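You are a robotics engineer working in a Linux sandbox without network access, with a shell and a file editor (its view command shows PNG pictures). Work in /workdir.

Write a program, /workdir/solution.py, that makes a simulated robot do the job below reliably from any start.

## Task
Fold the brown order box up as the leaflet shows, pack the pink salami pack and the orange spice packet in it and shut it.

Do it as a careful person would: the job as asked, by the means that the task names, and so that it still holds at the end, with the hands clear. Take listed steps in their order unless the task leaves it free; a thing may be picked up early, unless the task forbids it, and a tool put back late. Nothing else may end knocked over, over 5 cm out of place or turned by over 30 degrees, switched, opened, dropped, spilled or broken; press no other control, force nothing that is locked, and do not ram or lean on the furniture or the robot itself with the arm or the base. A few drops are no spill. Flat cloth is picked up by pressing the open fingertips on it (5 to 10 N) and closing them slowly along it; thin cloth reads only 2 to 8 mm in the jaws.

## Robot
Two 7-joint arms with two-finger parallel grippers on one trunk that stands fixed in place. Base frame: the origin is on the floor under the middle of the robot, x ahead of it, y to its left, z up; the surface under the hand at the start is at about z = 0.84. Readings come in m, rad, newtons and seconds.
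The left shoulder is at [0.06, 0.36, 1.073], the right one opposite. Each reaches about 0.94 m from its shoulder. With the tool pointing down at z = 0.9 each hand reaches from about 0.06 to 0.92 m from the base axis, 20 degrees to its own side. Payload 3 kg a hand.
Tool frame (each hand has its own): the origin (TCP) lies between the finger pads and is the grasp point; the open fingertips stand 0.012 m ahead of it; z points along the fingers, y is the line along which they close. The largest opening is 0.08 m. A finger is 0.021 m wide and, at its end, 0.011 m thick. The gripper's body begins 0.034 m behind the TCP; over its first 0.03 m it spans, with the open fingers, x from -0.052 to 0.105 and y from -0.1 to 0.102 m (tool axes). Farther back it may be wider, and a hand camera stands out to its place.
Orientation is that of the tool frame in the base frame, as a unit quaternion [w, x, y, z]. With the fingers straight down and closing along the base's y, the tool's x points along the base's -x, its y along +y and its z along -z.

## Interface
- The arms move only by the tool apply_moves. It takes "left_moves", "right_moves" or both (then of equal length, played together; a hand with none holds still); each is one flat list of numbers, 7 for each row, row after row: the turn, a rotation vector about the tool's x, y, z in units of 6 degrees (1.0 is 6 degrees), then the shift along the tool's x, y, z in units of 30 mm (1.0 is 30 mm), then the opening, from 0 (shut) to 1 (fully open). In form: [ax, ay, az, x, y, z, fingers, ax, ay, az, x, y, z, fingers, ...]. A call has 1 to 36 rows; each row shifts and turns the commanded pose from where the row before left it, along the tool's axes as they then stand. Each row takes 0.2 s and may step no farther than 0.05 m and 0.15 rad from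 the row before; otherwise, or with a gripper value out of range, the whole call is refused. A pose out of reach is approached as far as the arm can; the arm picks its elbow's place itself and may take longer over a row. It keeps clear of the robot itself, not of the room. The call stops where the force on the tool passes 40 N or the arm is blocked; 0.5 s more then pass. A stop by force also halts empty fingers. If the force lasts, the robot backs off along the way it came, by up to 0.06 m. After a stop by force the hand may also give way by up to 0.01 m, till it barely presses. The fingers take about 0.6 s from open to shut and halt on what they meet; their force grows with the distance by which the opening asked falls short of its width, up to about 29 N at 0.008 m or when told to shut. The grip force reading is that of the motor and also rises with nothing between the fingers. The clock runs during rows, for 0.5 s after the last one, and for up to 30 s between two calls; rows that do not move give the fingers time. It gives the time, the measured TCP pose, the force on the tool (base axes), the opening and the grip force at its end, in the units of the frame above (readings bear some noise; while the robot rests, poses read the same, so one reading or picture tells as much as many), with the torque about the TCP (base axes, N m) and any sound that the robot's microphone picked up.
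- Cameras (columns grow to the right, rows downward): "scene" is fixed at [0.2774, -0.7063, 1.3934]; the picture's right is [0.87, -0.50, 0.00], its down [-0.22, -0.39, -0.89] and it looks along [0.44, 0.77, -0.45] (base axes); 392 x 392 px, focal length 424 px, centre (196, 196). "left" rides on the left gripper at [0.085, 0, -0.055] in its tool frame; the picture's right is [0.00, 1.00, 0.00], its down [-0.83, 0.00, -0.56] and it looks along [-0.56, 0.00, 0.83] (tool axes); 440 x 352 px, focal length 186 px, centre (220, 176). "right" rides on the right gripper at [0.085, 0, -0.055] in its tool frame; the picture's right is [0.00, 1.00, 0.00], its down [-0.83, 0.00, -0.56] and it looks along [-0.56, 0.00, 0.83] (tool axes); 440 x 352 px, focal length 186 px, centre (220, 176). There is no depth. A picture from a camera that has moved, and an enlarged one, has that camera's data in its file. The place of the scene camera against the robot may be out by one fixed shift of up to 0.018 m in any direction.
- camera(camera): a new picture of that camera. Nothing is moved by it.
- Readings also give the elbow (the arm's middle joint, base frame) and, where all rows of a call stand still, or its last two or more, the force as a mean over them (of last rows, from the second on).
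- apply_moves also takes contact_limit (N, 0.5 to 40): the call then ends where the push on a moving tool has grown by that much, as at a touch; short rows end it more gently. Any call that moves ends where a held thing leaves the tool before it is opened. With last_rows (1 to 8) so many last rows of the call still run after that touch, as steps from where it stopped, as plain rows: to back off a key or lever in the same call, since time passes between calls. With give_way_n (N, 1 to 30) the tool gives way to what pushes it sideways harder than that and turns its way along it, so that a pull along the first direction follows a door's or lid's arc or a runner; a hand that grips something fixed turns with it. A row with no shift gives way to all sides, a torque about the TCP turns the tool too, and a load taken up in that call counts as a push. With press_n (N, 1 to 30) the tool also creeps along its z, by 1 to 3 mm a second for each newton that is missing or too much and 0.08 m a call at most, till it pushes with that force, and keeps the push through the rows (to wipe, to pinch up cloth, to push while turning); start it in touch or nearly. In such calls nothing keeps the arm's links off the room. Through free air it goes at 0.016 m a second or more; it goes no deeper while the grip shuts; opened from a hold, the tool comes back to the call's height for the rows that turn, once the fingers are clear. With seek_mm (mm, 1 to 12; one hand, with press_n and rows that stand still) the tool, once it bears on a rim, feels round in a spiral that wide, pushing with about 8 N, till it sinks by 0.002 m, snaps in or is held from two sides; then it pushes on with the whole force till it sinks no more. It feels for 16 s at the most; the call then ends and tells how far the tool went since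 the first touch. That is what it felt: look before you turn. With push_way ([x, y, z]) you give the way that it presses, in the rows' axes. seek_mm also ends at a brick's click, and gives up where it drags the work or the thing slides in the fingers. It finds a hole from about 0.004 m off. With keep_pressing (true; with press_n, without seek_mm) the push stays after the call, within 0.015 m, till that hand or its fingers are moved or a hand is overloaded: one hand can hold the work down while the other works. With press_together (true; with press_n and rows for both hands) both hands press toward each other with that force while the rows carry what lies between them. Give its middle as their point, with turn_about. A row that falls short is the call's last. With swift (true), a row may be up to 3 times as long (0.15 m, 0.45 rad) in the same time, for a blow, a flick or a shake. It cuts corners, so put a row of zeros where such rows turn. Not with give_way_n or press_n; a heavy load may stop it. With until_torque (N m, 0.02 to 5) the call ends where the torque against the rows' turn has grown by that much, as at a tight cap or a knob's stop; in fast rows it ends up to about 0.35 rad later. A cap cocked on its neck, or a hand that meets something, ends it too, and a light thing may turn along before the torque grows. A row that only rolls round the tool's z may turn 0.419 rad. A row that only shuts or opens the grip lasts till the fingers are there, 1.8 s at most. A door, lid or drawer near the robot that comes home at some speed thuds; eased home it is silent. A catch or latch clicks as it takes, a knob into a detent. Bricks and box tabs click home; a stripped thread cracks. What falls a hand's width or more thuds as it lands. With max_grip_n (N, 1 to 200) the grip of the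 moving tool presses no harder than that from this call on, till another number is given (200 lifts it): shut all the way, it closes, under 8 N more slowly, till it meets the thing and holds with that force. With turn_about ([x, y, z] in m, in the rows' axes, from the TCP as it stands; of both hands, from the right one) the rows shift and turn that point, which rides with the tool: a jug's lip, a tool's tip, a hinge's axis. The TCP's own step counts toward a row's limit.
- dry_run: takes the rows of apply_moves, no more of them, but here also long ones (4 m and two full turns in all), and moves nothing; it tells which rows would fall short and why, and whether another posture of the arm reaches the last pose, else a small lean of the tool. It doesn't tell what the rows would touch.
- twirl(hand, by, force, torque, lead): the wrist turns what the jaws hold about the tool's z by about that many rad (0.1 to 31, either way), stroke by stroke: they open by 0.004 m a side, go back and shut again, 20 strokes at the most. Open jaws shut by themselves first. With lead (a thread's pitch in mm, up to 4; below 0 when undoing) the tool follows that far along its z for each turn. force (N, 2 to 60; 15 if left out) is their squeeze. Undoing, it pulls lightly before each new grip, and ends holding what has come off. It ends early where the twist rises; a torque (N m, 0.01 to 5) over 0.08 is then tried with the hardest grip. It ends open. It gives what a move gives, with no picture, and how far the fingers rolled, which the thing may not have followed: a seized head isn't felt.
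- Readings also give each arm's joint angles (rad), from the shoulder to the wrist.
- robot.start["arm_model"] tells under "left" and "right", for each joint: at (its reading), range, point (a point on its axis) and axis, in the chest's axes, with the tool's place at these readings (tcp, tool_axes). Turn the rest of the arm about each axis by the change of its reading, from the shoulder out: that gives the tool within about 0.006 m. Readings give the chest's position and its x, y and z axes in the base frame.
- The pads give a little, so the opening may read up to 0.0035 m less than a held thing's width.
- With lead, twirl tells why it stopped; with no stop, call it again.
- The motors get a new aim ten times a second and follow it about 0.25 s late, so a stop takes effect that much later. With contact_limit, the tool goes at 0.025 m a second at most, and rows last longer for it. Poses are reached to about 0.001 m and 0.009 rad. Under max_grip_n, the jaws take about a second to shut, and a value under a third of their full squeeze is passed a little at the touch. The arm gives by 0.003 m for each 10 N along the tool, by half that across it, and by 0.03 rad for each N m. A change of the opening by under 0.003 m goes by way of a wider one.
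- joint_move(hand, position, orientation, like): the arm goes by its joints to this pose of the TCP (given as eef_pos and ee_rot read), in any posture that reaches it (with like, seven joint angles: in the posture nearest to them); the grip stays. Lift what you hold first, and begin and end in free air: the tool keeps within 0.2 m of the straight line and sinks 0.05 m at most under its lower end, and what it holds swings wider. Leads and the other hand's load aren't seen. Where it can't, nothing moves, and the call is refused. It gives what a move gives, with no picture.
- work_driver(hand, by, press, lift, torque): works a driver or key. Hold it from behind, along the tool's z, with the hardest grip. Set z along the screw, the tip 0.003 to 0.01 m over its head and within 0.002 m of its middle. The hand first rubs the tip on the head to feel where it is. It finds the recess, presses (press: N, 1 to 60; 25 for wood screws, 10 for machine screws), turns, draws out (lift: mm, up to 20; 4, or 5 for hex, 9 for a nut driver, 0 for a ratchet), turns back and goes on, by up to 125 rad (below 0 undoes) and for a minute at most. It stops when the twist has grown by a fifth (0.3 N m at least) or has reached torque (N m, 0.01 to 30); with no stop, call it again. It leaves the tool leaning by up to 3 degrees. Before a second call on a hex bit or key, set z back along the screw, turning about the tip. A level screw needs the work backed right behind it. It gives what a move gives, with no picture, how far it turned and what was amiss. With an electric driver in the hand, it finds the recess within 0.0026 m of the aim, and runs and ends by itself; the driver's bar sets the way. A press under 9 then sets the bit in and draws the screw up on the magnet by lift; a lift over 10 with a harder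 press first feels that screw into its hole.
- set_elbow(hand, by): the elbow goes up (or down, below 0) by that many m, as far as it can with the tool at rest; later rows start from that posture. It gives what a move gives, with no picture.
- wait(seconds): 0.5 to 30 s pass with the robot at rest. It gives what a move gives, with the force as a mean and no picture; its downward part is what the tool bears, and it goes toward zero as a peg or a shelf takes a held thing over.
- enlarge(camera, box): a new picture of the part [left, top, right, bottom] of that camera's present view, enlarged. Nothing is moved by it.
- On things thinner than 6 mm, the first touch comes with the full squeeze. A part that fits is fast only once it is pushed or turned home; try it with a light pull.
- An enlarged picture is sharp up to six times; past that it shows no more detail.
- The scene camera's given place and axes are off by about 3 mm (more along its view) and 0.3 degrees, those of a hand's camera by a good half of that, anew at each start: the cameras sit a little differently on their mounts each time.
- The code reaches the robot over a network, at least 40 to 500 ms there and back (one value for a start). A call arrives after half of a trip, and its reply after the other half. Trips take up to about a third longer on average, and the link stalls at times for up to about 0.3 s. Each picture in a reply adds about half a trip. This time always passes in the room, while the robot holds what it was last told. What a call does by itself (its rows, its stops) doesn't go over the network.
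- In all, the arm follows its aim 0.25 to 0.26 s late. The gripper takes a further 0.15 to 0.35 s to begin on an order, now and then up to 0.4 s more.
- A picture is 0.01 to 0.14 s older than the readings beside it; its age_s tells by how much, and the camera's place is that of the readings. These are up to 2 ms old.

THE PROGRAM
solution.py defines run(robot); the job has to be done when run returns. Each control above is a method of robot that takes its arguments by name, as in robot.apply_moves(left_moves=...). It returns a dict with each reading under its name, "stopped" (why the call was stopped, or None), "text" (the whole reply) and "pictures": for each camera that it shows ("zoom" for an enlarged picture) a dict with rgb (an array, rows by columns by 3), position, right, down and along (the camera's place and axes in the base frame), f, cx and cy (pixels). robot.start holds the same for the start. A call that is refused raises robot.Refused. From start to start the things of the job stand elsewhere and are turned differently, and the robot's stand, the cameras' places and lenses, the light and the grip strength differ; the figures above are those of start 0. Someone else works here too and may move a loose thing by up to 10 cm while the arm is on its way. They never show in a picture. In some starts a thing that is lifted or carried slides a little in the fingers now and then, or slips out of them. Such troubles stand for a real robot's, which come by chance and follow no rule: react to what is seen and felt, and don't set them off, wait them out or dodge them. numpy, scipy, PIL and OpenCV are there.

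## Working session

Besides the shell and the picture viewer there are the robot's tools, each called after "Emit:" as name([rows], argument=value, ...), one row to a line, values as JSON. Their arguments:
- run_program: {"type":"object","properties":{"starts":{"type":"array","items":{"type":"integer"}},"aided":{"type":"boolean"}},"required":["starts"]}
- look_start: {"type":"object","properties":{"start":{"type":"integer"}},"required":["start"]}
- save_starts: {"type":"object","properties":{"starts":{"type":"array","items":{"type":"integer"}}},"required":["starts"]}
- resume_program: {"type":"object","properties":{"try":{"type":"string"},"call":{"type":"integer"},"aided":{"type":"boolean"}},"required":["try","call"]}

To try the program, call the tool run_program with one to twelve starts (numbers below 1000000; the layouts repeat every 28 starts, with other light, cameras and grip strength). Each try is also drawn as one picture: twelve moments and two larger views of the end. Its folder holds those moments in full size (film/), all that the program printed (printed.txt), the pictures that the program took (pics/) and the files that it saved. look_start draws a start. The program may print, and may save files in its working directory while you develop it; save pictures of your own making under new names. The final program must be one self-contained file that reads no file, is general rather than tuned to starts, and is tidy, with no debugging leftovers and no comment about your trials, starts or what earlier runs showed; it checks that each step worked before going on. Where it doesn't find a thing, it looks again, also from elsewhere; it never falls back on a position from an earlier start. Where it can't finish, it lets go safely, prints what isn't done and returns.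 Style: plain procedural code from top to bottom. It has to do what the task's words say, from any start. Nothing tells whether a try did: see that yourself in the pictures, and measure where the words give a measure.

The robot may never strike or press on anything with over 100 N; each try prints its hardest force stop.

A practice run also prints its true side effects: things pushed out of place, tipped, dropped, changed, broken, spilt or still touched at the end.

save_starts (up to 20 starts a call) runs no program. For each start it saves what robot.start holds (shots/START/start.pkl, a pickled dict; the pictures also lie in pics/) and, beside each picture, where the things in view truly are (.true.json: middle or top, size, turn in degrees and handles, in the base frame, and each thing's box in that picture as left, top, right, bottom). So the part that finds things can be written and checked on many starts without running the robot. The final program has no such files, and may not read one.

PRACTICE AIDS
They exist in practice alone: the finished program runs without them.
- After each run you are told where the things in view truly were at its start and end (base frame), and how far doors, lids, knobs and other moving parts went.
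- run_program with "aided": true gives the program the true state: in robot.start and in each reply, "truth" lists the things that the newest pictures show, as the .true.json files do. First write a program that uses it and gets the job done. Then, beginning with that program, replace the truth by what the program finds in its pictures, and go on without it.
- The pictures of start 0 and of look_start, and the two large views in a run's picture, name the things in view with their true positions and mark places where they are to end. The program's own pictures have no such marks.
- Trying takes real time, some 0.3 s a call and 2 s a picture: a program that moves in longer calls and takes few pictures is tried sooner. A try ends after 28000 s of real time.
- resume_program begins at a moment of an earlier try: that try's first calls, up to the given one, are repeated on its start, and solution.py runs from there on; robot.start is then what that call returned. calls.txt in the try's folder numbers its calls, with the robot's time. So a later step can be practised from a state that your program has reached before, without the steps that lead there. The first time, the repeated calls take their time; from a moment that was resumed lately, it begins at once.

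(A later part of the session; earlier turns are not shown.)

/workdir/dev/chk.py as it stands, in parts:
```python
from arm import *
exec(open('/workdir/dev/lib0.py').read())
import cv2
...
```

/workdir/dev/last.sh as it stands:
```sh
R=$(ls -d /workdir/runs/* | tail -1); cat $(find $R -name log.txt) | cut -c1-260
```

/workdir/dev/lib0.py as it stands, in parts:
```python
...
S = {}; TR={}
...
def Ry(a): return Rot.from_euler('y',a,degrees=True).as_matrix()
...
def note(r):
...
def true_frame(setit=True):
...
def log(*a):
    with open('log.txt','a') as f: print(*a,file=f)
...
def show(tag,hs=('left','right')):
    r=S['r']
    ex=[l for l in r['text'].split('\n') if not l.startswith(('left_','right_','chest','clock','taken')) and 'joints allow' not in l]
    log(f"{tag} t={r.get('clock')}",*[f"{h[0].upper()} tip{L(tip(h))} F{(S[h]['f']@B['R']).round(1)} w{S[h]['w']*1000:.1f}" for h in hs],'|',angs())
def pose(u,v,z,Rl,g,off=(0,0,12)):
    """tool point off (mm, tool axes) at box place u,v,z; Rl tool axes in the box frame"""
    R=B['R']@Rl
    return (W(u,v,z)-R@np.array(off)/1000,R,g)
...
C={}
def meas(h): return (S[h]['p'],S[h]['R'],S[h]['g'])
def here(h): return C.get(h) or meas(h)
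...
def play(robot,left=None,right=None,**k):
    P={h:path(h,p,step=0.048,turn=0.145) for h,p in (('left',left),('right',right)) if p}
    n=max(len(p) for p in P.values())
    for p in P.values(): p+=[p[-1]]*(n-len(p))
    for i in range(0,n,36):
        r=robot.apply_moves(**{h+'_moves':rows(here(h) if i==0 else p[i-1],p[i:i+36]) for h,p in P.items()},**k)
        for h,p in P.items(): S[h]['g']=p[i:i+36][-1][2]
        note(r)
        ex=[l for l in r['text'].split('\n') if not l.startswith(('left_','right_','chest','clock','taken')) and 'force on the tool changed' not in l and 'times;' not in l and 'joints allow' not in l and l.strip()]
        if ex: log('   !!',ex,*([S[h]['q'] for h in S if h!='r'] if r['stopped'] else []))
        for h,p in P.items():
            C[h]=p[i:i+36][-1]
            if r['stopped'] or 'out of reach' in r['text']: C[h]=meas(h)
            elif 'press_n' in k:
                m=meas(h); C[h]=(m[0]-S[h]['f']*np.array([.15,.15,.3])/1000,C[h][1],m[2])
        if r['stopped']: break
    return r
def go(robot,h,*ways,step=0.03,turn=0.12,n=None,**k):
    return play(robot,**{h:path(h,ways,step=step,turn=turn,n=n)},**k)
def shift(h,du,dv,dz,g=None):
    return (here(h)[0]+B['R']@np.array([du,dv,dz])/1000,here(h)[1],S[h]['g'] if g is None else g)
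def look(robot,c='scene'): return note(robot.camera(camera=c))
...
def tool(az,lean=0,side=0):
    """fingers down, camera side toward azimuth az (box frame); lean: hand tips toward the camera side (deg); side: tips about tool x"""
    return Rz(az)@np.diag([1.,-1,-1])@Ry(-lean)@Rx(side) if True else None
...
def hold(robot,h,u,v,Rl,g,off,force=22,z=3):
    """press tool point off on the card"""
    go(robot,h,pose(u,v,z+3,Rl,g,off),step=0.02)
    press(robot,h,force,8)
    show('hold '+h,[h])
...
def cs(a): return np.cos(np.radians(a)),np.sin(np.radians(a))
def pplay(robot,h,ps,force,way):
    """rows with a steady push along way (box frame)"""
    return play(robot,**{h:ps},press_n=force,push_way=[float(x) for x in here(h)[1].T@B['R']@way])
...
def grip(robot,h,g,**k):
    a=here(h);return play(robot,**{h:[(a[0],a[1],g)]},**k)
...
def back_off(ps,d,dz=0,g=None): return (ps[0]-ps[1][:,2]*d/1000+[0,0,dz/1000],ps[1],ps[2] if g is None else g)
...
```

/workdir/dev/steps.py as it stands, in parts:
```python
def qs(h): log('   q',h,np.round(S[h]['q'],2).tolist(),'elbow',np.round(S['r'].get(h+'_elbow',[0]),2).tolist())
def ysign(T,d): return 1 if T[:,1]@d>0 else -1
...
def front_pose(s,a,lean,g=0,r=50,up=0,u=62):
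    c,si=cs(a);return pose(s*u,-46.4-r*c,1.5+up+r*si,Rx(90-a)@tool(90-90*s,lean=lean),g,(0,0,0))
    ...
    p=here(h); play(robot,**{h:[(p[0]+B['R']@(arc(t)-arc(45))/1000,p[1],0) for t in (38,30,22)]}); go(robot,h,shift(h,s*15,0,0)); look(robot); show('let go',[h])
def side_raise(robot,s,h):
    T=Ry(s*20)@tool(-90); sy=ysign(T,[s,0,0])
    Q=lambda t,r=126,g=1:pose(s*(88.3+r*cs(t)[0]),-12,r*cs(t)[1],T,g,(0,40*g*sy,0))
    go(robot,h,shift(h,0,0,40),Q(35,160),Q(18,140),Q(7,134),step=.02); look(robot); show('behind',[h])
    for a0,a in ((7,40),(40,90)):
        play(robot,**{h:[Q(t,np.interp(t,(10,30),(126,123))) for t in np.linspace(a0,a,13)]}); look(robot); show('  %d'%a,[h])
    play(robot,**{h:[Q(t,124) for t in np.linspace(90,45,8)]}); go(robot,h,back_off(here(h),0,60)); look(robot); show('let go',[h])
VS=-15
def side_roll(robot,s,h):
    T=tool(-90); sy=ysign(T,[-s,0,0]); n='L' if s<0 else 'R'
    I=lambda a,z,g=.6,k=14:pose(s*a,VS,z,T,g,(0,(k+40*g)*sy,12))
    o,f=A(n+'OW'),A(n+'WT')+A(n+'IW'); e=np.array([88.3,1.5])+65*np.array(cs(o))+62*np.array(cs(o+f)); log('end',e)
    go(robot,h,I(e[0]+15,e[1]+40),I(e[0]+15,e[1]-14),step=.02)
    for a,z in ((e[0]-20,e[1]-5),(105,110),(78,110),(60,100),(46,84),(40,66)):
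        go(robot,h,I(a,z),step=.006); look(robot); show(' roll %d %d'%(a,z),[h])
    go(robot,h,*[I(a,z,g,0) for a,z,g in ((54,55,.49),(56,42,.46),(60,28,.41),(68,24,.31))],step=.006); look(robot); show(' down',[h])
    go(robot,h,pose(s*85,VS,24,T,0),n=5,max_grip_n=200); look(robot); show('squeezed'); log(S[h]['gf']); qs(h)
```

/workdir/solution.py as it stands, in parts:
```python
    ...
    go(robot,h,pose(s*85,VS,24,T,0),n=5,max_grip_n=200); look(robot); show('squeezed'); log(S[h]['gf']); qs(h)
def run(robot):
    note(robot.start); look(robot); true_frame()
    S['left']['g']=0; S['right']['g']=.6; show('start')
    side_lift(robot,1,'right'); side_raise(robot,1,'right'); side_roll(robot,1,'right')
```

```bash
cd /workdir; sed -n 110,134p runs/040_start14/calls.txt | tr '\n' ';'; python3 - <<'EOF'
s=open('dev/steps.py').read()
i=s.index('def side_raise')
s=s[:i]+'''def side_raise(robot,s,h):
    T=Ry(s*20)@tool(-90); sy=ysign(T,[s,0,0])
    Q=lambda a,z,g=1:pose(s*a,-22,z,T,g,(0,40*g*sy,12))
    go(robot,h,Q(232,60),Q(230,7),Q(214,7),step=.02); look(robot); show('behind',[h])
    arc=[Q(88.3+r*cs(t)[0]-4,r*cs(t)[1]-11,np.interp(t,(40,90),(1,.5))) for t in np.arange(10,91,4) for r in [np.interp(t,(8,30),(128,123))]]
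    play(robot,**{h:arc[:8]}); look(robot); show('  40',[h])
    play(robot,**{h:arc[8:]}); look(robot); show('  90',[h])
    over=[Q(88+48*cs(t)[0],63+48*cs(t)[1],.5) for t in range(100,171,10)]
    play(robot,**{h:over[:4]}); look(robot); show('  130',[h])
    play(robot,**{h:over[4:]}); look(robot); show('  170',[h])
    go(robot,h,Q(52,92,.5),Q(100,102,.5),Q(160,100,.5),step=.012); look(robot); show('let go',[h])
VS=-15
def side_roll(robot,s,h):
    T=tool(-90); sy=ysign(T,[-s,0,0]); n='L' if s<0 else 'R'
    I=lambda a,z,g=.8:pose(s*a,VS,z,T,g,(0,40*g*sy,12))
    go(robot,h,back_off(here(h),0,40),I(190,135),I(190,94),step=.03)
    for a,z,g in ((150,94,.8),(110,97,.8),(75,92,.8),(63,78,.8),(61,60,.8),(61,52,.4)):
        go(robot,h,I(a,z,g),step=.008); look(robot); show(' roll %d %d'%(a,z),[h])
    go(robot,h,I(62,40,.38),I(64,28,.35),I(68,24,.3),step=.006); look(robot); show(' down',[h])
    go(robot,h,pose(s*85,VS,24,T,0),n=5,max_grip_n=200); look(robot); show('squeezed'); log(S[h]['gf']); qs(h)
'''
open('dev/steps.py','w').write(s)
s=open('dev/lib0.py').read()
s=s.replace("and 'times;' not in l and","and 'times;' not in l and 'stops so far' not in l and").replace("log('   !!',ex,*([S[h]['q'] for h in S if h!='r'] if r['stopped'] else []))","log('   !!',[e[:110] for e in ex])")
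s=s.replace("        if r['stopped']: break\n","        if r['stopped'] and 'contact_limit' not in k: show('STOP'); raise SystemExit\n        if r['stopped']: break\n").replace("raise SystemExit","raise Halt")
s=s.replace("S = {};","class Halt(Exception): pass\nS = {};")
s+='''
def run(robot):
    try: note(robot.start); main(robot)
    except Halt: look(robot); show('halted')
'''
open('dev/lib0.py','w').write(s)
EOF
cat > dev/e.py <<'EOF'
def main(robot):
    look(robot); true_frame()
    S['left']['g']=0; S['right']['g']=0; show('start')
    side_raise(robot,1,'right'); side_roll(robot,1,'right')
EOF
cat > dev/mk.sh <<'EOF'
cd /workdir; cat dev/lib0.py dev/steps.py dev/e.py > solution.py; python3 -m py_compile solution.py
EOF
sh dev/mk.sh
```

```text
110 126.4 s camera;111 126.5 s camera;112 128.0 s apply_moves;113 129.0 s apply_moves;114 129.8 s apply_moves;115 130.5 s apply_moves;116 131.3 s apply_moves;117 132.1 s apply_moves;118 134.5 s apply_moves;119 135.9 s apply_moves;120 137.6 s apply_moves;121 137.7 s camera;122 139.5 s apply_moves;123 139.5 s camera;124 141.3 s apply_moves;125 141.4 s camera;126 142.6 s apply_moves;127 143.4 s apply_moves;128 143.4 s camera;129 146.2 s apply_moves;130 146.3 s camera;131 149.5 s apply_moves;132 149.5 s camera;133 152.7 s apply_moves;134 152.8 s camera;
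```

Emit:
resume_program(try="040_start14", call=128, aided=true)

```text
start 14: the program ran to its end; ended at 173 s after 30 calls; force stops 0; side effects: order front is still touched; order right side is still touched; order right inner is still touched; picture: runs/041_start14/film.png
truly, at the start (base frame, m): brown order box middle [0.607, 0.181, 0.841], turned -86.0 degrees; pink salami pack middle [0.621, -0.201, 0.853], turned -22.0 degrees; brown order box inside top [0.611, 0.181, 0.843], turned -86.0 degrees; orange spice packet middle [0.662, -0.13, 0.852], turned -31.0 degrees; small steel tray middle [0.639, -0.165, 0.846], turned -26.0 degrees; brown order box right inner wall middle [0.619, -0.004, 0.841], turned to -0.0 degrees (shut 90.0, open 0.0); brown order box right wall top middle [0.617, 0.028, 0.841], turned to -0.0 degrees (shut 90.0, open 0.0); brown order box right front ear middle [0.539, 0.071, 0.841], turned to -0.0 degrees (shut 90.0, open 0.0); brown order box left front ear middle [0.525, 0.281, 0.841], turned to -0.0 degrees (shut 90.0, open 0.0); brown order box right outer wall middle [0.615, 0.062, 0.841], turned to -0.0 degrees (shut 90.0, open 0.0); brown order box left outer wall middle [0.599, 0.3, 0.841], turned to -0.0 degrees (shut 90.0, open 0.0); brown order box front wall middle [0.531, 0.176, 0.841], turned to 0.0 degrees (shut 90.0, open 0.0); brown order box left wall top middle [0.597, 0.334, 0.841], turned to -0.0 degrees (shut 90.0, open 0.0); brown order box left inner wall middle [0.595, 0.366, 0.841], turned to -0.0 degrees (shut 90.0, open 0.0); brown order box right back ear middle [0.689, 0.081, 0.841], turned to 0.0 degrees (shut 90.0, open 0.0); brown order box left back ear middle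 [0.676, 0.291, 0.841], turned to 0.0 degrees (shut 90.0, open 0.0)
truly, at the end (base frame, m): brown order box middle [0.577, 0.177, 0.841], turned -90.0 degrees; pink salami pack middle [0.621, -0.201, 0.853], turned -22.0 degrees; brown order box inside top [0.581, 0.177, 0.843], turned -90.0 degrees; orange spice packet middle [0.662, -0.13, 0.852], turned -31.0 degrees; brown order box right front ear middle [0.549, 0.092, 0.871], turned to 89.5 degrees (shut 90.0, open 0.0); brown order box right inner wall middle [0.577, 0.095, 0.875], turned to 111.6 degrees (shut 90.0, open 0.0); brown order box right outer wall middle [0.577, 0.089, 0.872], turned to 90.0 degrees (shut 90.0, open 0.0); brown order box right wall top middle [0.577, 0.092, 0.904], turned to 68.5 degrees (shut 90.0, open 0.0); brown order box left front ear middle [0.528, 0.282, 0.87], turned to 0.0 degrees (shut 90.0, open 0.0); brown order box right back ear middle [0.625, 0.092, 0.877], turned to 89.5 degrees (shut 90.0, open 0.0); brown order box front wall middle [0.529, 0.177, 0.872], turned to 86.8 degrees (shut 90.0, open 0.0); brown order box left outer wall middle [0.576, 0.296, 0.842], turned to 0.7 degrees (shut 90.0, open 0.0); brown order box left wall top middle [0.576, 0.33, 0.842], turned to -0.0 degrees (shut 90.0, open 0.0); brown order box back wall middle [0.642, 0.177, 0.866], turned to 52.8 degrees (shut 90.0, open 0.0); brown order box left back ear middle [0.641, 0.282, 0.864], turned to -1.1 degrees (shut 90.0, open 0.0); brown order box right lid wing middle [0.686, 0.079, 0.927], turned to -0.1 degrees (shut 90.0, open 0.0)
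truly, parts that move: brown order box right inner wall turns from 90 (shut) to 0 (open) degrees: -0 at the start, -0 to 111.6 on the way, 111.6 at the end; brown order box right wall top turns from 90 (shut) to 0 (open) degrees: -0 at the start, -0 to 87.2 on the way, 68.5 at the end; brown order box right front ear turns from 90 (shut) to 0 (open) degrees: -0 at the start, -0 to 90.1 on the way, 89.5 at the end; brown order box left front ear turns from 90 (shut) to 0 (open) degrees: -0 at the start, -0 to -0 on the way, 0 at the end; brown order box right outer wall turns from 90 (shut) to 0 (open) degrees: -0 at the start, -0.1 to 90.4 on the way, 90 at the end; brown order box left outer wall turns from 90 (shut) to 0 (open) degrees: -0 at the start, -0 to 0.7 on the way, 0.7 at the end; brown order box front wall turns from 90 (shut) to 0 (open) degrees: 0 at the start, 0 to 87 on the way, 86.8 at the end; brown order box left wall top turns from 90 (shut) to 0 (open) degrees: -0 at the start, -0 to -0 on the way, -0 at the end
```

```bash
cd /workdir; sh dev/last.sh; tail -2 runs/041*/calls.txt
```

```text
start t=None L tip[-57.6 -48.4  39.7] F[-3.1  0.2 12.2] w2.6 R tip[229.1 -23.9  32.7] F[-0.1 -0.8  1.1] w0.0 | BW=52 FW=87 LBE=-1 RFE=87 RIW=3 RWT=13 | box [0.  0.2 1. ] yaw -90.0 tilt 0
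behind t=None R tip[177.5 -22.4  20.8] F[-0.  -0.3  0.9] w79.8 | BW=52 FW=87 LBE=-1 RBE=74 RFE=87 RIW=3 RWT=13 | box [0.  0.2 1. ] yaw -90.0 tilt 0
  40 t=None R tip[144.3 -21.7  78.1] F[1.6 0.4 0.2] w79.7 | BW=52 FW=87 LBE=-1 RBE=74 RFE=87 RIW=12 ROW=16 RWT=30 | box [1.  0.2 1. ] yaw -90.0 tilt 0
  90 t=None R tip[ 66.2 -21.4 118.2] F[0.6 0.4 0.6] w40.1 | BW=52 FW=87 LBE=-1 RBE=80 RFE=88 RIW=10 ROW=76 RWT=26 | box [1.  0.2 2. ] yaw -90.0 tilt 0
  130 t=None R tip[ 39.1 -21.5 106.7] F[1.3 0.3 1.4] w40.1 | BW=52 FW=87 LBE=-1 RBE=90 RFE=90 RIW=12 ROW=90 RWT=30 | box [1.  0.2 2. ] yaw -90.0 tilt 0
  170 t=None R tip[ 22.4 -21.4  79. ] F[0.8 0.9 1.3] w40.1 | BW=52 FW=87 LBE=-1 L=3 RBE=90 RFE=90 RIW=13 ROW=90 RWT=72 | box [1.  0.2 2. ] yaw -90.0 tilt 0
let go t=None R tip[141.1 -21.6 106.9] F[0.5 0.7 1.3] w40.1 | BW=52 FW=87 LBE=-1 RBE=74 RFE=87 RIW=4 ROW=46 RWT=34 | box [1.  0.2 1. ] yaw -90.0 tilt 0
 roll 150 94 t=None R tip[182.2 -14.6  94.9] F[-0.  -0.8 -0.2] w63.8 | BW=52 FW=87 LBE=-1 RBE=74 RFE=87 RIW=4 ROW=52 RWT=35 | box [1.  0.2 2. ] yaw -90.0 tilt 0
 roll 110 97 t=None R tip[142.1 -15.1  97.2] F[-0.2 -1.  -0.5] w63.8 | BW=52 FW=87 LBE=-1 RBE=75 RFE=87 RIW=5 ROW=69 RWT=42 | box [1.  0.2 2. ] yaw -90.0 tilt 0
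 roll 75 92 t=None R tip[106.9 -15.   91.9] F[0.5 1.1 1.4] w63.8 | BW=52 FW=87 LBE=-1 RBE=85 RFE=88 RIW=6 ROW=84 RWT=50 | box [1.  0.2 1. ] yaw -90.0 tilt 0
 roll 63 78 t=None R tip[ 95.5 -14.4  78.6] F[ 1.1 -0.6  0.9] w63.8 | BW=52 FW=87 LBE=-1 RBE=87 RFE=89 RIW=10 ROW=86 RWT=66 | box [1.  0.2 1. ] yaw -90.0 tilt 0
 roll 61 60 t=None R tip[ 93.  -14.9  60.7] F[-1.2 -0.5  2.6] w63.8 | BW=52 FW=87 LBE=-1 RBE=87 RFE=89 RIW=15 ROW=86 RWT=87 | box [1.  0.2 1. ] yaw -90.0 tilt 0
 roll 61 52 t=None R tip[ 77.1 -14.6  52.6] F[ 0.8 -0.4  4.3] w31.8 | BW=52 FW=87 LBE=-1 RBE=90 RFE=89 RIW=31 ROW=88 RWT=87 | box [ 1.  -0.8  1. ] yaw -90.0 tilt 0
 down t=None R tip[ 80.7 -15.1  23.9] F[-0.5 -0.5  1.7] w24.3 | BW=53 FW=87 LBE=-1 RBE=89 RFE=89 RIW=77 ROW=89 RWT=85 | box [ 1.  -0.8  1. ] yaw -90.0 tilt 0
squeezed t=None L tip[-57.9 -48.9  39.4] F[-2.9 -1.1 13.6] w2.6 R tip[ 85.  -14.   24.7] F[0.1 0.9 3. ] w8.6 | BW=53 FW=87 LBE=-1 LOW=1 RBE=90 RFE=90 RIW=112 ROW=90 RWT=68 | box [0.  0.2 1. ] yaw -90.0 tilt 0
39.4
   q right [0.33, 0.68, 0.47, 1.69, -0.38, 0.87, 0.96] elbow [0]
157 172.5 s apply_moves
158 172.6 s camera
```

```bash
cd /workdir; cat >> dev/steps.py <<'EOF'
def back_up(robot,G):
    play(robot,right=[here('right')]*3,max_grip_n=G); log('gf',S['right']['gf'])
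    grip(robot,'left',.6); look(robot); show('L open')
    go(robot,'left',back_off(here('left'),50),shift('left',-60,0,190),step=.04); look(robot); show('L up',['left'])
    T=tool(180,lean=20); sy=ysign(T,[0,1,0])
    Q=lambda a,r=204,g=.6,d=0:pose(-45,46.4+r*cs(a)[0]+d,1.5+r*cs(a)[1],T,g,(0,40*g*sy,0))
    go(robot,'left',Q(75,260),Q(54,240,d=0),Q(54,204,d=22),step=.04); look(robot); show('behind',['left']); qs('left')
    for a0,a in ((54,70),(70,85),(85,92),(92,97)):
        play(robot,left=[Q(t,203) for t in np.linspace(a0,a,7)]); look(robot); show('  %d'%a,['left'])
def click(robot,s,h):
    T=tool(-90)
    play(robot,**{h:[here(h)]*4},max_grip_n=5); look(robot); show('eased',[h])
    go(robot,h,pose(s*85,VS,20,T,0),n=4); look(robot); show('down',[h])
    for f in (20,30):
        play(robot,**{h:[here(h)]*7},press_n=f); look(robot); show('press %d'%f,[h])
EOF
cat > dev/e.py <<'EOF'
def main(robot):
    look(robot); true_frame()
    S['left']['g']=0; S['right']['g']=0; show('start')
    back_up(robot,14); click(robot,1,'right')
EOF
sh dev/mk.sh
```

```text
(no output)
```

Emit:
resume_program(try="041_start14", call=158, aided=true)

```text
start 14: the program ran to its end; ended at 197 s after 24 calls; force stops 0; side effects: order lid is still touched; order flap is still touched; order right dust is still touched; order right side is still touched; order right roll is still touched; order right inner is still touched; picture: runs/042_start14/film.png
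truly, at the start (base frame, m): brown order box middle [0.607, 0.181, 0.841], turned -86.0 degrees; pink salami pack middle [0.621, -0.201, 0.853], turned -22.0 degrees; brown order box inside top [0.611, 0.181, 0.843], turned -86.0 degrees; orange spice packet middle [0.662, -0.13, 0.852], turned -31.0 degrees; small steel tray middle [0.639, -0.165, 0.846], turned -26.0 degrees; brown order box right inner wall middle [0.619, -0.004, 0.841], turned to -0.0 degrees (shut 90.0, open 0.0); brown order box right wall top middle [0.617, 0.028, 0.841], turned to -0.0 degrees (shut 90.0, open 0.0); brown order box right front ear middle [0.539, 0.071, 0.841], turned to -0.0 degrees (shut 90.0, open 0.0); brown order box left front ear middle [0.525, 0.281, 0.841], turned to -0.0 degrees (shut 90.0, open 0.0); brown order box right outer wall middle [0.615, 0.062, 0.841], turned to -0.0 degrees (shut 90.0, open 0.0); brown order box left outer wall middle [0.599, 0.3, 0.841], turned to -0.0 degrees (shut 90.0, open 0.0); brown order box front wall middle [0.531, 0.176, 0.841], turned to 0.0 degrees (shut 90.0, open 0.0); brown order box left wall top middle [0.597, 0.334, 0.841], turned to -0.0 degrees (shut 90.0, open 0.0); brown order box left inner wall middle [0.595, 0.366, 0.841], turned to -0.0 degrees (shut 90.0, open 0.0); brown order box right back ear middle [0.689, 0.081, 0.841], turned to 0.0 degrees (shut 90.0, open 0.0); brown order box left back ear middle [0.676, 0.291, 0.841], turned to 0.0 degrees (shut 90.0, open 0.0)
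truly, at the end (base frame, m): brown order box middle [0.571, 0.179, 0.842], turned -86.0 degrees; pink salami pack middle [0.621, -0.201, 0.853], turned -22.0 degrees; brown order box inside top [0.575, 0.179, 0.843], turned -86.0 degrees; orange spice packet middle [0.662, -0.13, 0.852], turned -31.0 degrees; brown order box right outer wall middle [0.577, 0.09, 0.872], turned to 90.0 degrees (shut 90.0, open 0.0); brown order box right inner wall middle [0.576, 0.097, 0.874], turned to 103.7 degrees (shut 90.0, open 0.0); brown order box right front ear middle [0.527, 0.09, 0.877], turned to 89.5 degrees (shut 90.0, open 0.0); brown order box right wall top middle [0.576, 0.094, 0.903], turned to 76.0 degrees (shut 90.0, open 0.0); brown order box right back ear middle [0.604, 0.096, 0.872], turned to 89.5 degrees (shut 90.0, open 0.0); brown order box tuck flap middle [0.603, 0.18, 1.018], turned to 8.1 degrees (shut 90.0, open 0.0); brown order box right lid wing middle [0.622, 0.082, 0.946], turned to -0.1 degrees (shut 90.0, open 0.0); brown order box front wall middle [0.505, 0.174, 0.865], turned to 50.7 degrees (shut 90.0, open 0.0); brown order box back wall middle [0.619, 0.182, 0.873], turned to 86.4 degrees (shut 90.0, open 0.0); brown order box lid middle [0.615, 0.181, 0.948], turned to 10.8 degrees (shut 90.0, open 0.0); brown order box left lid wing middle [0.609, 0.28, 0.948], turned to -0.3 degrees (shut 90.0, open 0.0); brown order box left back ear middle [0.612, 0.287, 0.872], turned to -1.0 degrees (shut 90.0, open 0.0)
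truly, parts that move: brown order box right inner wall turns from 90 (shut) to 0 (open) degrees: -0 at the start, -0 to 111.8 on the way, 103.7 at the end; brown order box right wall top turns from 90 (shut) to 0 (open) degrees: -0 at the start, -0 to 87.2 on the way, 76 at the end; brown order box right front ear turns from 90 (shut) to 0 (open) degrees: -0 at the start, -0 to 90.1 on the way, 89.5 at the end; brown order box left front ear turns from 90 (shut) to 0 (open) degrees: -0 at the start, -0 to -0 on the way, 0 at the end; brown order box right outer wall turns from 90 (shut) to 0 (open) degrees: -0 at the start, -0 to 90.4 on the way, 90 at the end; brown order box left outer wall turns from 90 (shut) to 0 (open) degrees: -0 at the start, -0 to 0.7 on the way, 0.4 at the end; brown order box front wall turns from 90 (shut) to 0 (open) degrees: 0 at the start, 0 to 87 on the way, 50.7 at the end; brown order box left wall top turns from 90 (shut) to 0 (open) degrees: -0 at the start, -0 to -0 on the way, -0 at the end
```

```bash
cd /workdir; sh dev/last.sh; tail -2 runs/042*/calls.txt
```

```text
start t=None L tip[-57.7 -48.7  39.5] F[-2.4 -0.4 11.8] w2.6 R tip[ 85.  -14.   24.7] F[1.1 1.  2.9] w8.5 | BW=53 FW=87 LBE=-1 LOW=1 RBE=90 RFE=90 RIW=112 ROW=90 RWT=68 | box [0.  0.2 1. ] yaw -90.0 tilt 0
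gf 17.1
L open t=None L tip[-55.6 -49.4  34.1] F[-1.  -0.1  3.7] w47.8 R tip[ 84.9 -14.2  24.7] F[0.2 0.  2.9] w8.8 | BW=53 FW=77 LBE=-1 RBE=89 RFE=89 RIW=112 ROW=90 RWT=68 | box [0.  0.2 1. ] yaw -90.0 tilt 0
L up t=None L tip[-115.6  -49.   225. ] F[-0.2  0.   0.6] w47.8 | BW=53 FW=77 LBE=-1 L=3 RBE=89 RFE=89 RIW=112 ROW=90 RWT=68 | box [0.  0.2 1. ] yaw -90.0 tilt 0
behind t=None L tip[-39.4 162.7 149.6] F[-0.6  0.3 -0.2] w47.8 | BW=53 FW=76 LBE=-1 L=3 RBE=89 RFE=89 RIW=112 ROW=90 RWT=68 TF=1 | box [0.  0.2 1. ] yaw -90.0 tilt 0
   q left [-0.09, 0.5, 0.26, 1.59, 0.27, 1.03, -1.57] elbow [0]
  70 t=None L tip[-39.8  91.  176.1] F[ 0.3 -0.1  0.5] w47.8 | BW=68 FW=76 LBE=-1 L=4 RBE=89 RFE=89 RIW=112 ROW=90 RWT=68 TF=1 | box [0.  0.2 1. ] yaw -90.0 tilt 0
  85 t=None L tip[-39.9  39.6 187.2] F[ 0.2  1.7 -0.2] w47.9 | BW=76 FW=76 LBE=-1 L=13 RBE=89 RFE=89 RIW=112 ROW=90 RWT=68 TF=2 | box [0.  0.2 2. ] yaw -90.0 tilt 0
  92 t=None L tip[-39.9  14.5 188.6] F[ 0.6  1.5 -1. ] w47.9 | BW=86 FW=76 LBE=-1 L=9 RBE=90 RFE=90 RIW=112 ROW=90 RWT=68 TF=3 | box [0.  0.2 2. ] yaw -90.0 tilt 0
  97 t=None L tip[-41.8  -0.3 189.1] F[-0.8  4.8  2.4] w48.6 | BW=86 FW=62 LBE=-1 L=9 RBE=90 RFE=90 RIW=112 ROW=90 RWT=68 TF=11 | box [-1.  -4.8  2. ] yaw -87.0 tilt 1
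eased t=None R tip[ 84.4 -16.1  24.6] F[ 0.8 -4.2  3.5] w10.4 | BW=86 FW=50 LBE=-1 L=9 RBE=90 RFE=90 RIW=112 ROW=90 RWT=68 TF=9 | box [-1.  -7.8  2. ] yaw -86.0 tilt 0
down t=None R tip[ 84.6 -15.9  24.5] F[ 1.  -5.  10.3] w10.4 | BW=86 FW=50 LBE=-1 L=9 RBE=90 RFE=90 RIW=110 ROW=90 RWT=70 TF=9 | box [-1.  -7.8  2. ] yaw -86.0 tilt 0
press 20 t=None R tip[ 84.4 -15.4  18.4] F[ 3.1 -5.8 16.1] w10.6 | BW=86 FW=50 LBE=-1 L=11 RBE=90 RFE=89 RIW=108 ROW=90 RWT=72 TF=8 | box [-2.  -6.8  2. ] yaw -86.0 tilt 0
press 30 t=None R tip[ 83.8 -15.1  17.4] F[ 6.3 -9.2 28.6] w10.6 | BW=86 FW=51 LBE=-1 L=11 RBE=90 RFE=90 RIW=104 ROW=90 RWT=76 TF=8 | box [-2.  -5.8  2. ] yaw -86.0 tilt 0
181 196.5 s apply_moves
182 196.5 s camera
```

```bash
cd /workdir
sed -n 138,146p runs/041_start14/calls.txt | tr '\n' ';'; python3 - <<'EOF'
s=open('dev/steps.py').read()
s=s.replace("def side_roll(robot,s,h):\n    T=tool(-90);","def side_roll(robot,s,h):\n    T=tool(-90,lean=10);")
s=s.replace("def click(robot,s,h):\n    T=tool(-90)","def click(robot,s,h):\n    T=tool(-90,lean=10)")
s=s.replace("""    go(robot,h,pose(s*85,VS,20,T,0),n=4); look(robot); show('down',[h])
    for f in (20,30):
        play(robot,**{h:[here(h)]*7},press_n=f)""","""    for f in (12,20,30):
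        pplay(robot,h,[here(h)]*7,f,[0,0,-1])""")
s=s.replace("pose(s*85,VS,24,T,0),n=5","pose(s*85,VS,26,T,0),n=5").replace("I(68,24,.3)","I(68,26,.3)")
s=s.replace("    play(robot,right=[here('right')]*3,max_grip_n=G); log('gf',S['right']['gf'])\n    grip(robot,'left',.6);","    C['left']=meas('left'); go(robot,'left',shift('left',0,0,0)); grip(robot,'left',.6);")
s=s.replace("((54,70),(70,85),(85,92),(92,97))","((54,70),(70,85),(85,90),(90,93))")
s=s.replace("    for a,z,g in ((150,94,.8),(110,97,.8),(75,92,.8),(63,78,.8),(61,60,.8),(61,52,.4)):\n        go(robot,h,I(a,z,g),step=.008); look(robot); show(' roll %d %d'%(a,z),[h])","    go(robot,h,*[I(*w) for w in ((150,94,.8),(110,97,.8),(75,92,.8),(63,78,.8),(61,60,.8),(61,60,.6),(61,58,.4),(61,52,.4))],step=.008); look(robot); show(' roll',[h])")
open('dev/steps.py','w').write(s)
EOF
cat > dev/e.py <<'EOF'
def main(robot):
    look(robot); true_frame()
    S['left']['g']=0; S['right']['g']=.5; show('start')
    side_roll(robot,1,'right'); back_up(robot,14); click(robot,1,'right')
EOF
sh dev/mk.sh
```

```text
138 154.0 s apply_moves;139 154.0 s camera;140 157.2 s apply_moves;141 157.3 s camera;142 159.3 s apply_moves;143 161.0 s apply_moves;144 161.1 s camera;145 162.9 s apply_moves;146 162.9 s camera;
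```

Emit:
resume_program(try="041_start14", call=141, aided=true)

```text
start 14: the program ran to its end; ended at 193 s after 31 calls; force stops 0; side effects: order flap is still touched; order right side is still touched; order right roll is still touched; order right inner is still touched; picture: runs/043_start14/film.png
truly, at the start (base frame, m): brown order box middle [0.607, 0.181, 0.841], turned -86.0 degrees; pink salami pack middle [0.621, -0.201, 0.853], turned -22.0 degrees; brown order box inside top [0.611, 0.181, 0.843], turned -86.0 degrees; orange spice packet middle [0.662, -0.13, 0.852], turned -31.0 degrees; small steel tray middle [0.639, -0.165, 0.846], turned -26.0 degrees; brown order box right inner wall middle [0.619, -0.004, 0.841], turned to -0.0 degrees (shut 90.0, open 0.0); brown order box right wall top middle [0.617, 0.028, 0.841], turned to -0.0 degrees (shut 90.0, open 0.0); brown order box right front ear middle [0.539, 0.071, 0.841], turned to -0.0 degrees (shut 90.0, open 0.0); brown order box left front ear middle [0.525, 0.281, 0.841], turned to -0.0 degrees (shut 90.0, open 0.0); brown order box right outer wall middle [0.615, 0.062, 0.841], turned to -0.0 degrees (shut 90.0, open 0.0); brown order box left outer wall middle [0.599, 0.3, 0.841], turned to -0.0 degrees (shut 90.0, open 0.0); brown order box front wall middle [0.531, 0.176, 0.841], turned to 0.0 degrees (shut 90.0, open 0.0); brown order box left wall top middle [0.597, 0.334, 0.841], turned to -0.0 degrees (shut 90.0, open 0.0); brown order box left inner wall middle [0.595, 0.366, 0.841], turned to -0.0 degrees (shut 90.0, open 0.0); brown order box right back ear middle [0.689, 0.081, 0.841], turned to 0.0 degrees (shut 90.0, open 0.0);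 brown order box left back ear middle [0.676, 0.291, 0.841], turned to 0.0 degrees (shut 90.0, open 0.0)
truly, at the end (base frame, m): brown order box middle [0.577, 0.177, 0.841], turned -90.0 degrees; pink salami pack middle [0.621, -0.201, 0.853], turned -22.0 degrees; brown order box inside top [0.581, 0.177, 0.843], turned -90.0 degrees; orange spice packet middle [0.662, -0.13, 0.852], turned -31.0 degrees; brown order box right outer wall middle [0.577, 0.089, 0.872], turned to 90.1 degrees (shut 90.0, open 0.0); brown order box right inner wall middle [0.577, 0.096, 0.875], turned to 108.9 degrees (shut 90.0, open 0.0); brown order box right front ear middle [0.543, 0.092, 0.874], turned to 89.6 degrees (shut 90.0, open 0.0); brown order box right wall top middle [0.577, 0.092, 0.904], turned to 71.0 degrees (shut 90.0, open 0.0); brown order box right back ear middle [0.604, 0.092, 0.871], turned to 89.6 degrees (shut 90.0, open 0.0); brown order box tuck flap middle [0.611, 0.177, 1.018], turned to 2.1 degrees (shut 90.0, open 0.0); brown order box front wall middle [0.523, 0.177, 0.871], turned to 76.5 degrees (shut 90.0, open 0.0); brown order box right lid wing middle [0.62, 0.078, 0.947], turned to -0.1 degrees (shut 90.0, open 0.0); brown order box back wall middle [0.624, 0.178, 0.872], turned to 89.1 degrees (shut 90.0, open 0.0); brown order box lid middle [0.62, 0.177, 0.947], turned to 6.6 degrees (shut 90.0, open 0.0); brown order box left lid wing middle [0.619, 0.277, 0.947], turned to -0.3 degrees (shut 90.0, open 0.0); brown order box left back ear middle [0.623, 0.283, 0.87], turned to -1.0 degrees (shut 90.0, open 0.0)
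truly, parts that move: brown order box right inner wall turns from 90 (shut) to 0 (open) degrees: -0 at the start, -0 to 111.7 on the way, 108.9 at the end; brown order box right wall top turns from 90 (shut) to 0 (open) degrees: -0 at the start, -0 to 85.2 on the way, 71 at the end; brown order box right front ear turns from 90 (shut) to 0 (open) degrees: -0 at the start, -0 to 90.1 on the way, 89.6 at the end; brown order box left front ear turns from 90 (shut) to 0 (open) degrees: -0 at the start, -0 to -0 on the way, 0 at the end; brown order box right outer wall turns from 90 (shut) to 0 (open) degrees: -0 at the start, -0 to 90.4 on the way, 90.1 at the end; brown order box left outer wall turns from 90 (shut) to 0 (open) degrees: -0 at the start, -0 to 0.6 on the way, 0.6 at the end; brown order box front wall turns from 90 (shut) to 0 (open) degrees: 0 at the start, 0 to 87 on the way, 76.5 at the end; brown order box left wall top turns from 90 (shut) to 0 (open) degrees: -0 at the start, -0 to -0 on the way, -0 at the end
```

```bash
cd /workdir; sh dev/last.sh; tail -2 runs/043*/calls.txt
```

```text
start t=None L tip[-57.9 -48.5  39.6] F[-1.7  0.  11.4] w2.6 R tip[140.2 -21.5 106.9] F[-0.1 -0.7  1. ] w39.9 | BW=52 FW=87 LBE=-1 RBE=74 RFE=87 RIW=4 ROW=46 RWT=34 | box [0.  0.2 2. ] yaw -90.0 tilt 0
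 roll t=None R tip[ 76.7 -14.   54. ] F[-0.1  0.7  4.1] w32.1 | BW=52 FW=87 LBE=-1 RBE=94 RFE=90 RIW=35 ROW=90 RWT=85 | box [1.  0.2 1. ] yaw -90.0 tilt 0
 down t=None R tip[ 79.9 -14.4  27. ] F[0.5 0.5 3.5] w21.6 | BW=53 FW=87 LBE=-1 RBE=91 RFE=89 RIW=78 ROW=90 RWT=85 | box [1.  0.2 1. ] yaw -90.0 tilt 0
squeezed t=None L tip[-58.4 -48.9  39.2] F[-3.1  0.7 12.6] w2.6 R tip[ 84.4 -14.5  27. ] F[-0.3  1.   3.4] w8.4 | BW=53 FW=87 LBE=-1 RBE=90 RFE=90 RIW=112 ROW=90 RWT=68 | box [-1.   0.2  1. ] yaw -90.0 tilt 0
39.4
   q right [0.37, 0.61, 0.42, 1.8, -0.55, 0.71, 1.12] elbow [0]
L open t=None L tip[-58.5 -49.4  39.1] F[-0.3  0.2  0. ] w47.7 R tip[ 84.3 -14.7  27. ] F[ 0.4 -0.5  2.9] w8.4 | BW=53 FW=87 LBE=-1 RBE=90 RFE=90 RIW=112 ROW=90 RWT=68 | box [-1.   0.2  2. ] yaw -90.0 tilt 0
L up t=None L tip[-118.   -47.2  224.5] F[ 0.5 -0.4 -0.4] w47.7 | BW=53 FW=87 LBE=-1 L=3 RBE=90 RFE=90 RIW=112 ROW=90 RWT=68 | box [-1.   0.2  2. ] yaw -90.0 tilt 0
behind t=None L tip[-38.5 163.3 149.2] F[-0.7  0.3  0.2] w47.7 | BW=53 FW=86 LBE=-1 L=2 RBE=90 RFE=90 RIW=112 ROW=90 RWT=68 TF=1 | box [-1.   0.2  2. ] yaw -90.0 tilt 0
   q left [-0.09, 0.51, 0.26, 1.59, 0.26, 1.03, -1.57] elbow [0]
  70 t=None L tip[-39.1  91.3 174.9] F[-0.8  0.4  0.1] w47.7 | BW=67 FW=86 LBE=-1 L=6 RBE=90 RFE=90 RIW=112 ROW=90 RWT=68 TF=1 | box [-1.   0.2  2. ] yaw -90.0 tilt 0
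  85 t=None L tip[-39.3  40.1 187. ] F[-0.3  0.6  0. ] w47.8 | BW=76 FW=79 LBE=-1 L=13 RBE=89 RFE=89 RIW=112 ROW=90 RWT=68 TF=3 | box [-1.   0.2  2. ] yaw -90.0 tilt 0
  90 t=None L tip[-39.7  22.5 188. ] F[-0.8  0.  -0.4] w47.8 | BW=83 FW=77 LBE=-1 L=10 RBE=89 RFE=89 RIW=112 ROW=90 RWT=68 TF=3 | box [-1.   0.2  2. ] yaw -90.0 tilt 0
  93 t=None L tip[-39.8  11.4 187.8] F[0.6 0.6 0.6] w47.8 | BW=86 FW=77 LBE=-1 L=10 RBE=90 RFE=90 RIW=112 ROW=90 RWT=68 TF=3 | box [-1.   0.2  2. ] yaw -90.0 tilt 0
eased t=None R tip[ 84.3 -15.   27. ] F[-1.3 -0.8  3.3] w9.3 | BW=86 FW=76 LBE=-1 L=10 RBE=90 RFE=90 RIW=112 ROW=90 RWT=68 TF=3 | box [-1.  -0.8  2. ] yaw -90.0 tilt 0
press 12 t=None R tip[ 84.2 -14.5  24.4] F[ 1.2 -0.7  9.8] w9.3 | BW=89 FW=76 LBE=-1 L=7 RBE=90 RFE=90 RIW=111 ROW=90 RWT=69 TF=2 | box [-1.  -0.8  1. ] yaw -90.0 tilt 0
press 20 t=None R tip[ 84.  -14.3  22.3] F[ 2.8 -1.7 18.5] w9.3 | BW=89 FW=76 LBE=-1 L=7 RBE=90 RFE=90 RIW=110 ROW=90 RWT=70 TF=2 | box [-1.   0.2  2. ] yaw -90.0 tilt 0
press 30 t=None R tip[ 83.6 -14.5  21.4] F[ 5.9 -4.  28.4] w9.5 | BW=89 FW=76 LBE=-1 L=7 RBE=90 RFE=90 RIW=109 ROW=90 RWT=71 TF=2 | box [-1.   0.2  1. ] yaw -90.0 tilt 0
171 193.0 s apply_moves
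172 193.1 s camera
```

```bash
cd /workdir
sed -n 62,78p runs/039_start14/calls.txt | tr '\n' ';'; cat >> dev/steps.py <<'EOF'
def front_over(robot):
    H=tool(180,lean=25)
    go(robot,'left',pose(-135,0,90,H,.8),pose(-135,0,30,H,.8),step=.04); hold(robot,'left',-135,0,H,.8,(9,0,12),24); qs('left')
    play(robot,right=[front_pose(1,a,0) for a in (80,72,64,58)]); grip(robot,'right',.5); go(robot,'right',back_off(here('right'),40)); look(robot); show('released',['right']); qs('right')
    T=tool(-90); P=lambda a,r=50,d=0:pose(25,-46.4-r*cs(a)[0]-1.5*cs(a)[1]-d,1.5+r*cs(a)[1]-1.5*cs(a)[0],T,0,(-9,0,12))
    go(robot,'right',shift('right',0,0,40),P(75,120,30),P(52,50,20),step=.03); look(robot); show('before',['right']); qs('right')
    for a0,a in ((52,100),(100,130),(130,140),(140,150),(150,158),(158,166),(166,130),(130,80)):
        play(robot,right=[P(t) for t in np.linspace(a0,a,int(abs(a-a0)/5)+3)]); look(robot); show('  %d'%a,['right'])
    go(robot,'right',P(75,50,10),P(85,120,10)); look(robot); show('off')
EOF
cat > dev/e.py <<'EOF'
def main(robot):
    look(robot); true_frame()
    S['left']['g']=.7; S['right']['g']=0; show('start')
    front_over(robot)
EOF
sh dev/mk.sh
```

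```text
62 76.9 s camera;63 77.0 s camera;64 80.1 s joint_move;65 81.5 s apply_moves;66 83.1 s apply_moves;67 84.2 s apply_moves;68 84.3 s camera;69 88.9 s apply_moves;70 89.0 s camera;71 90.0 s apply_moves;72 90.0 s camera;73 92.8 s apply_moves;74 94.2 s apply_moves;75 95.3 s apply_moves;76 95.4 s camera;77 97.2 s apply_moves;78 99.4 s apply_moves;
```

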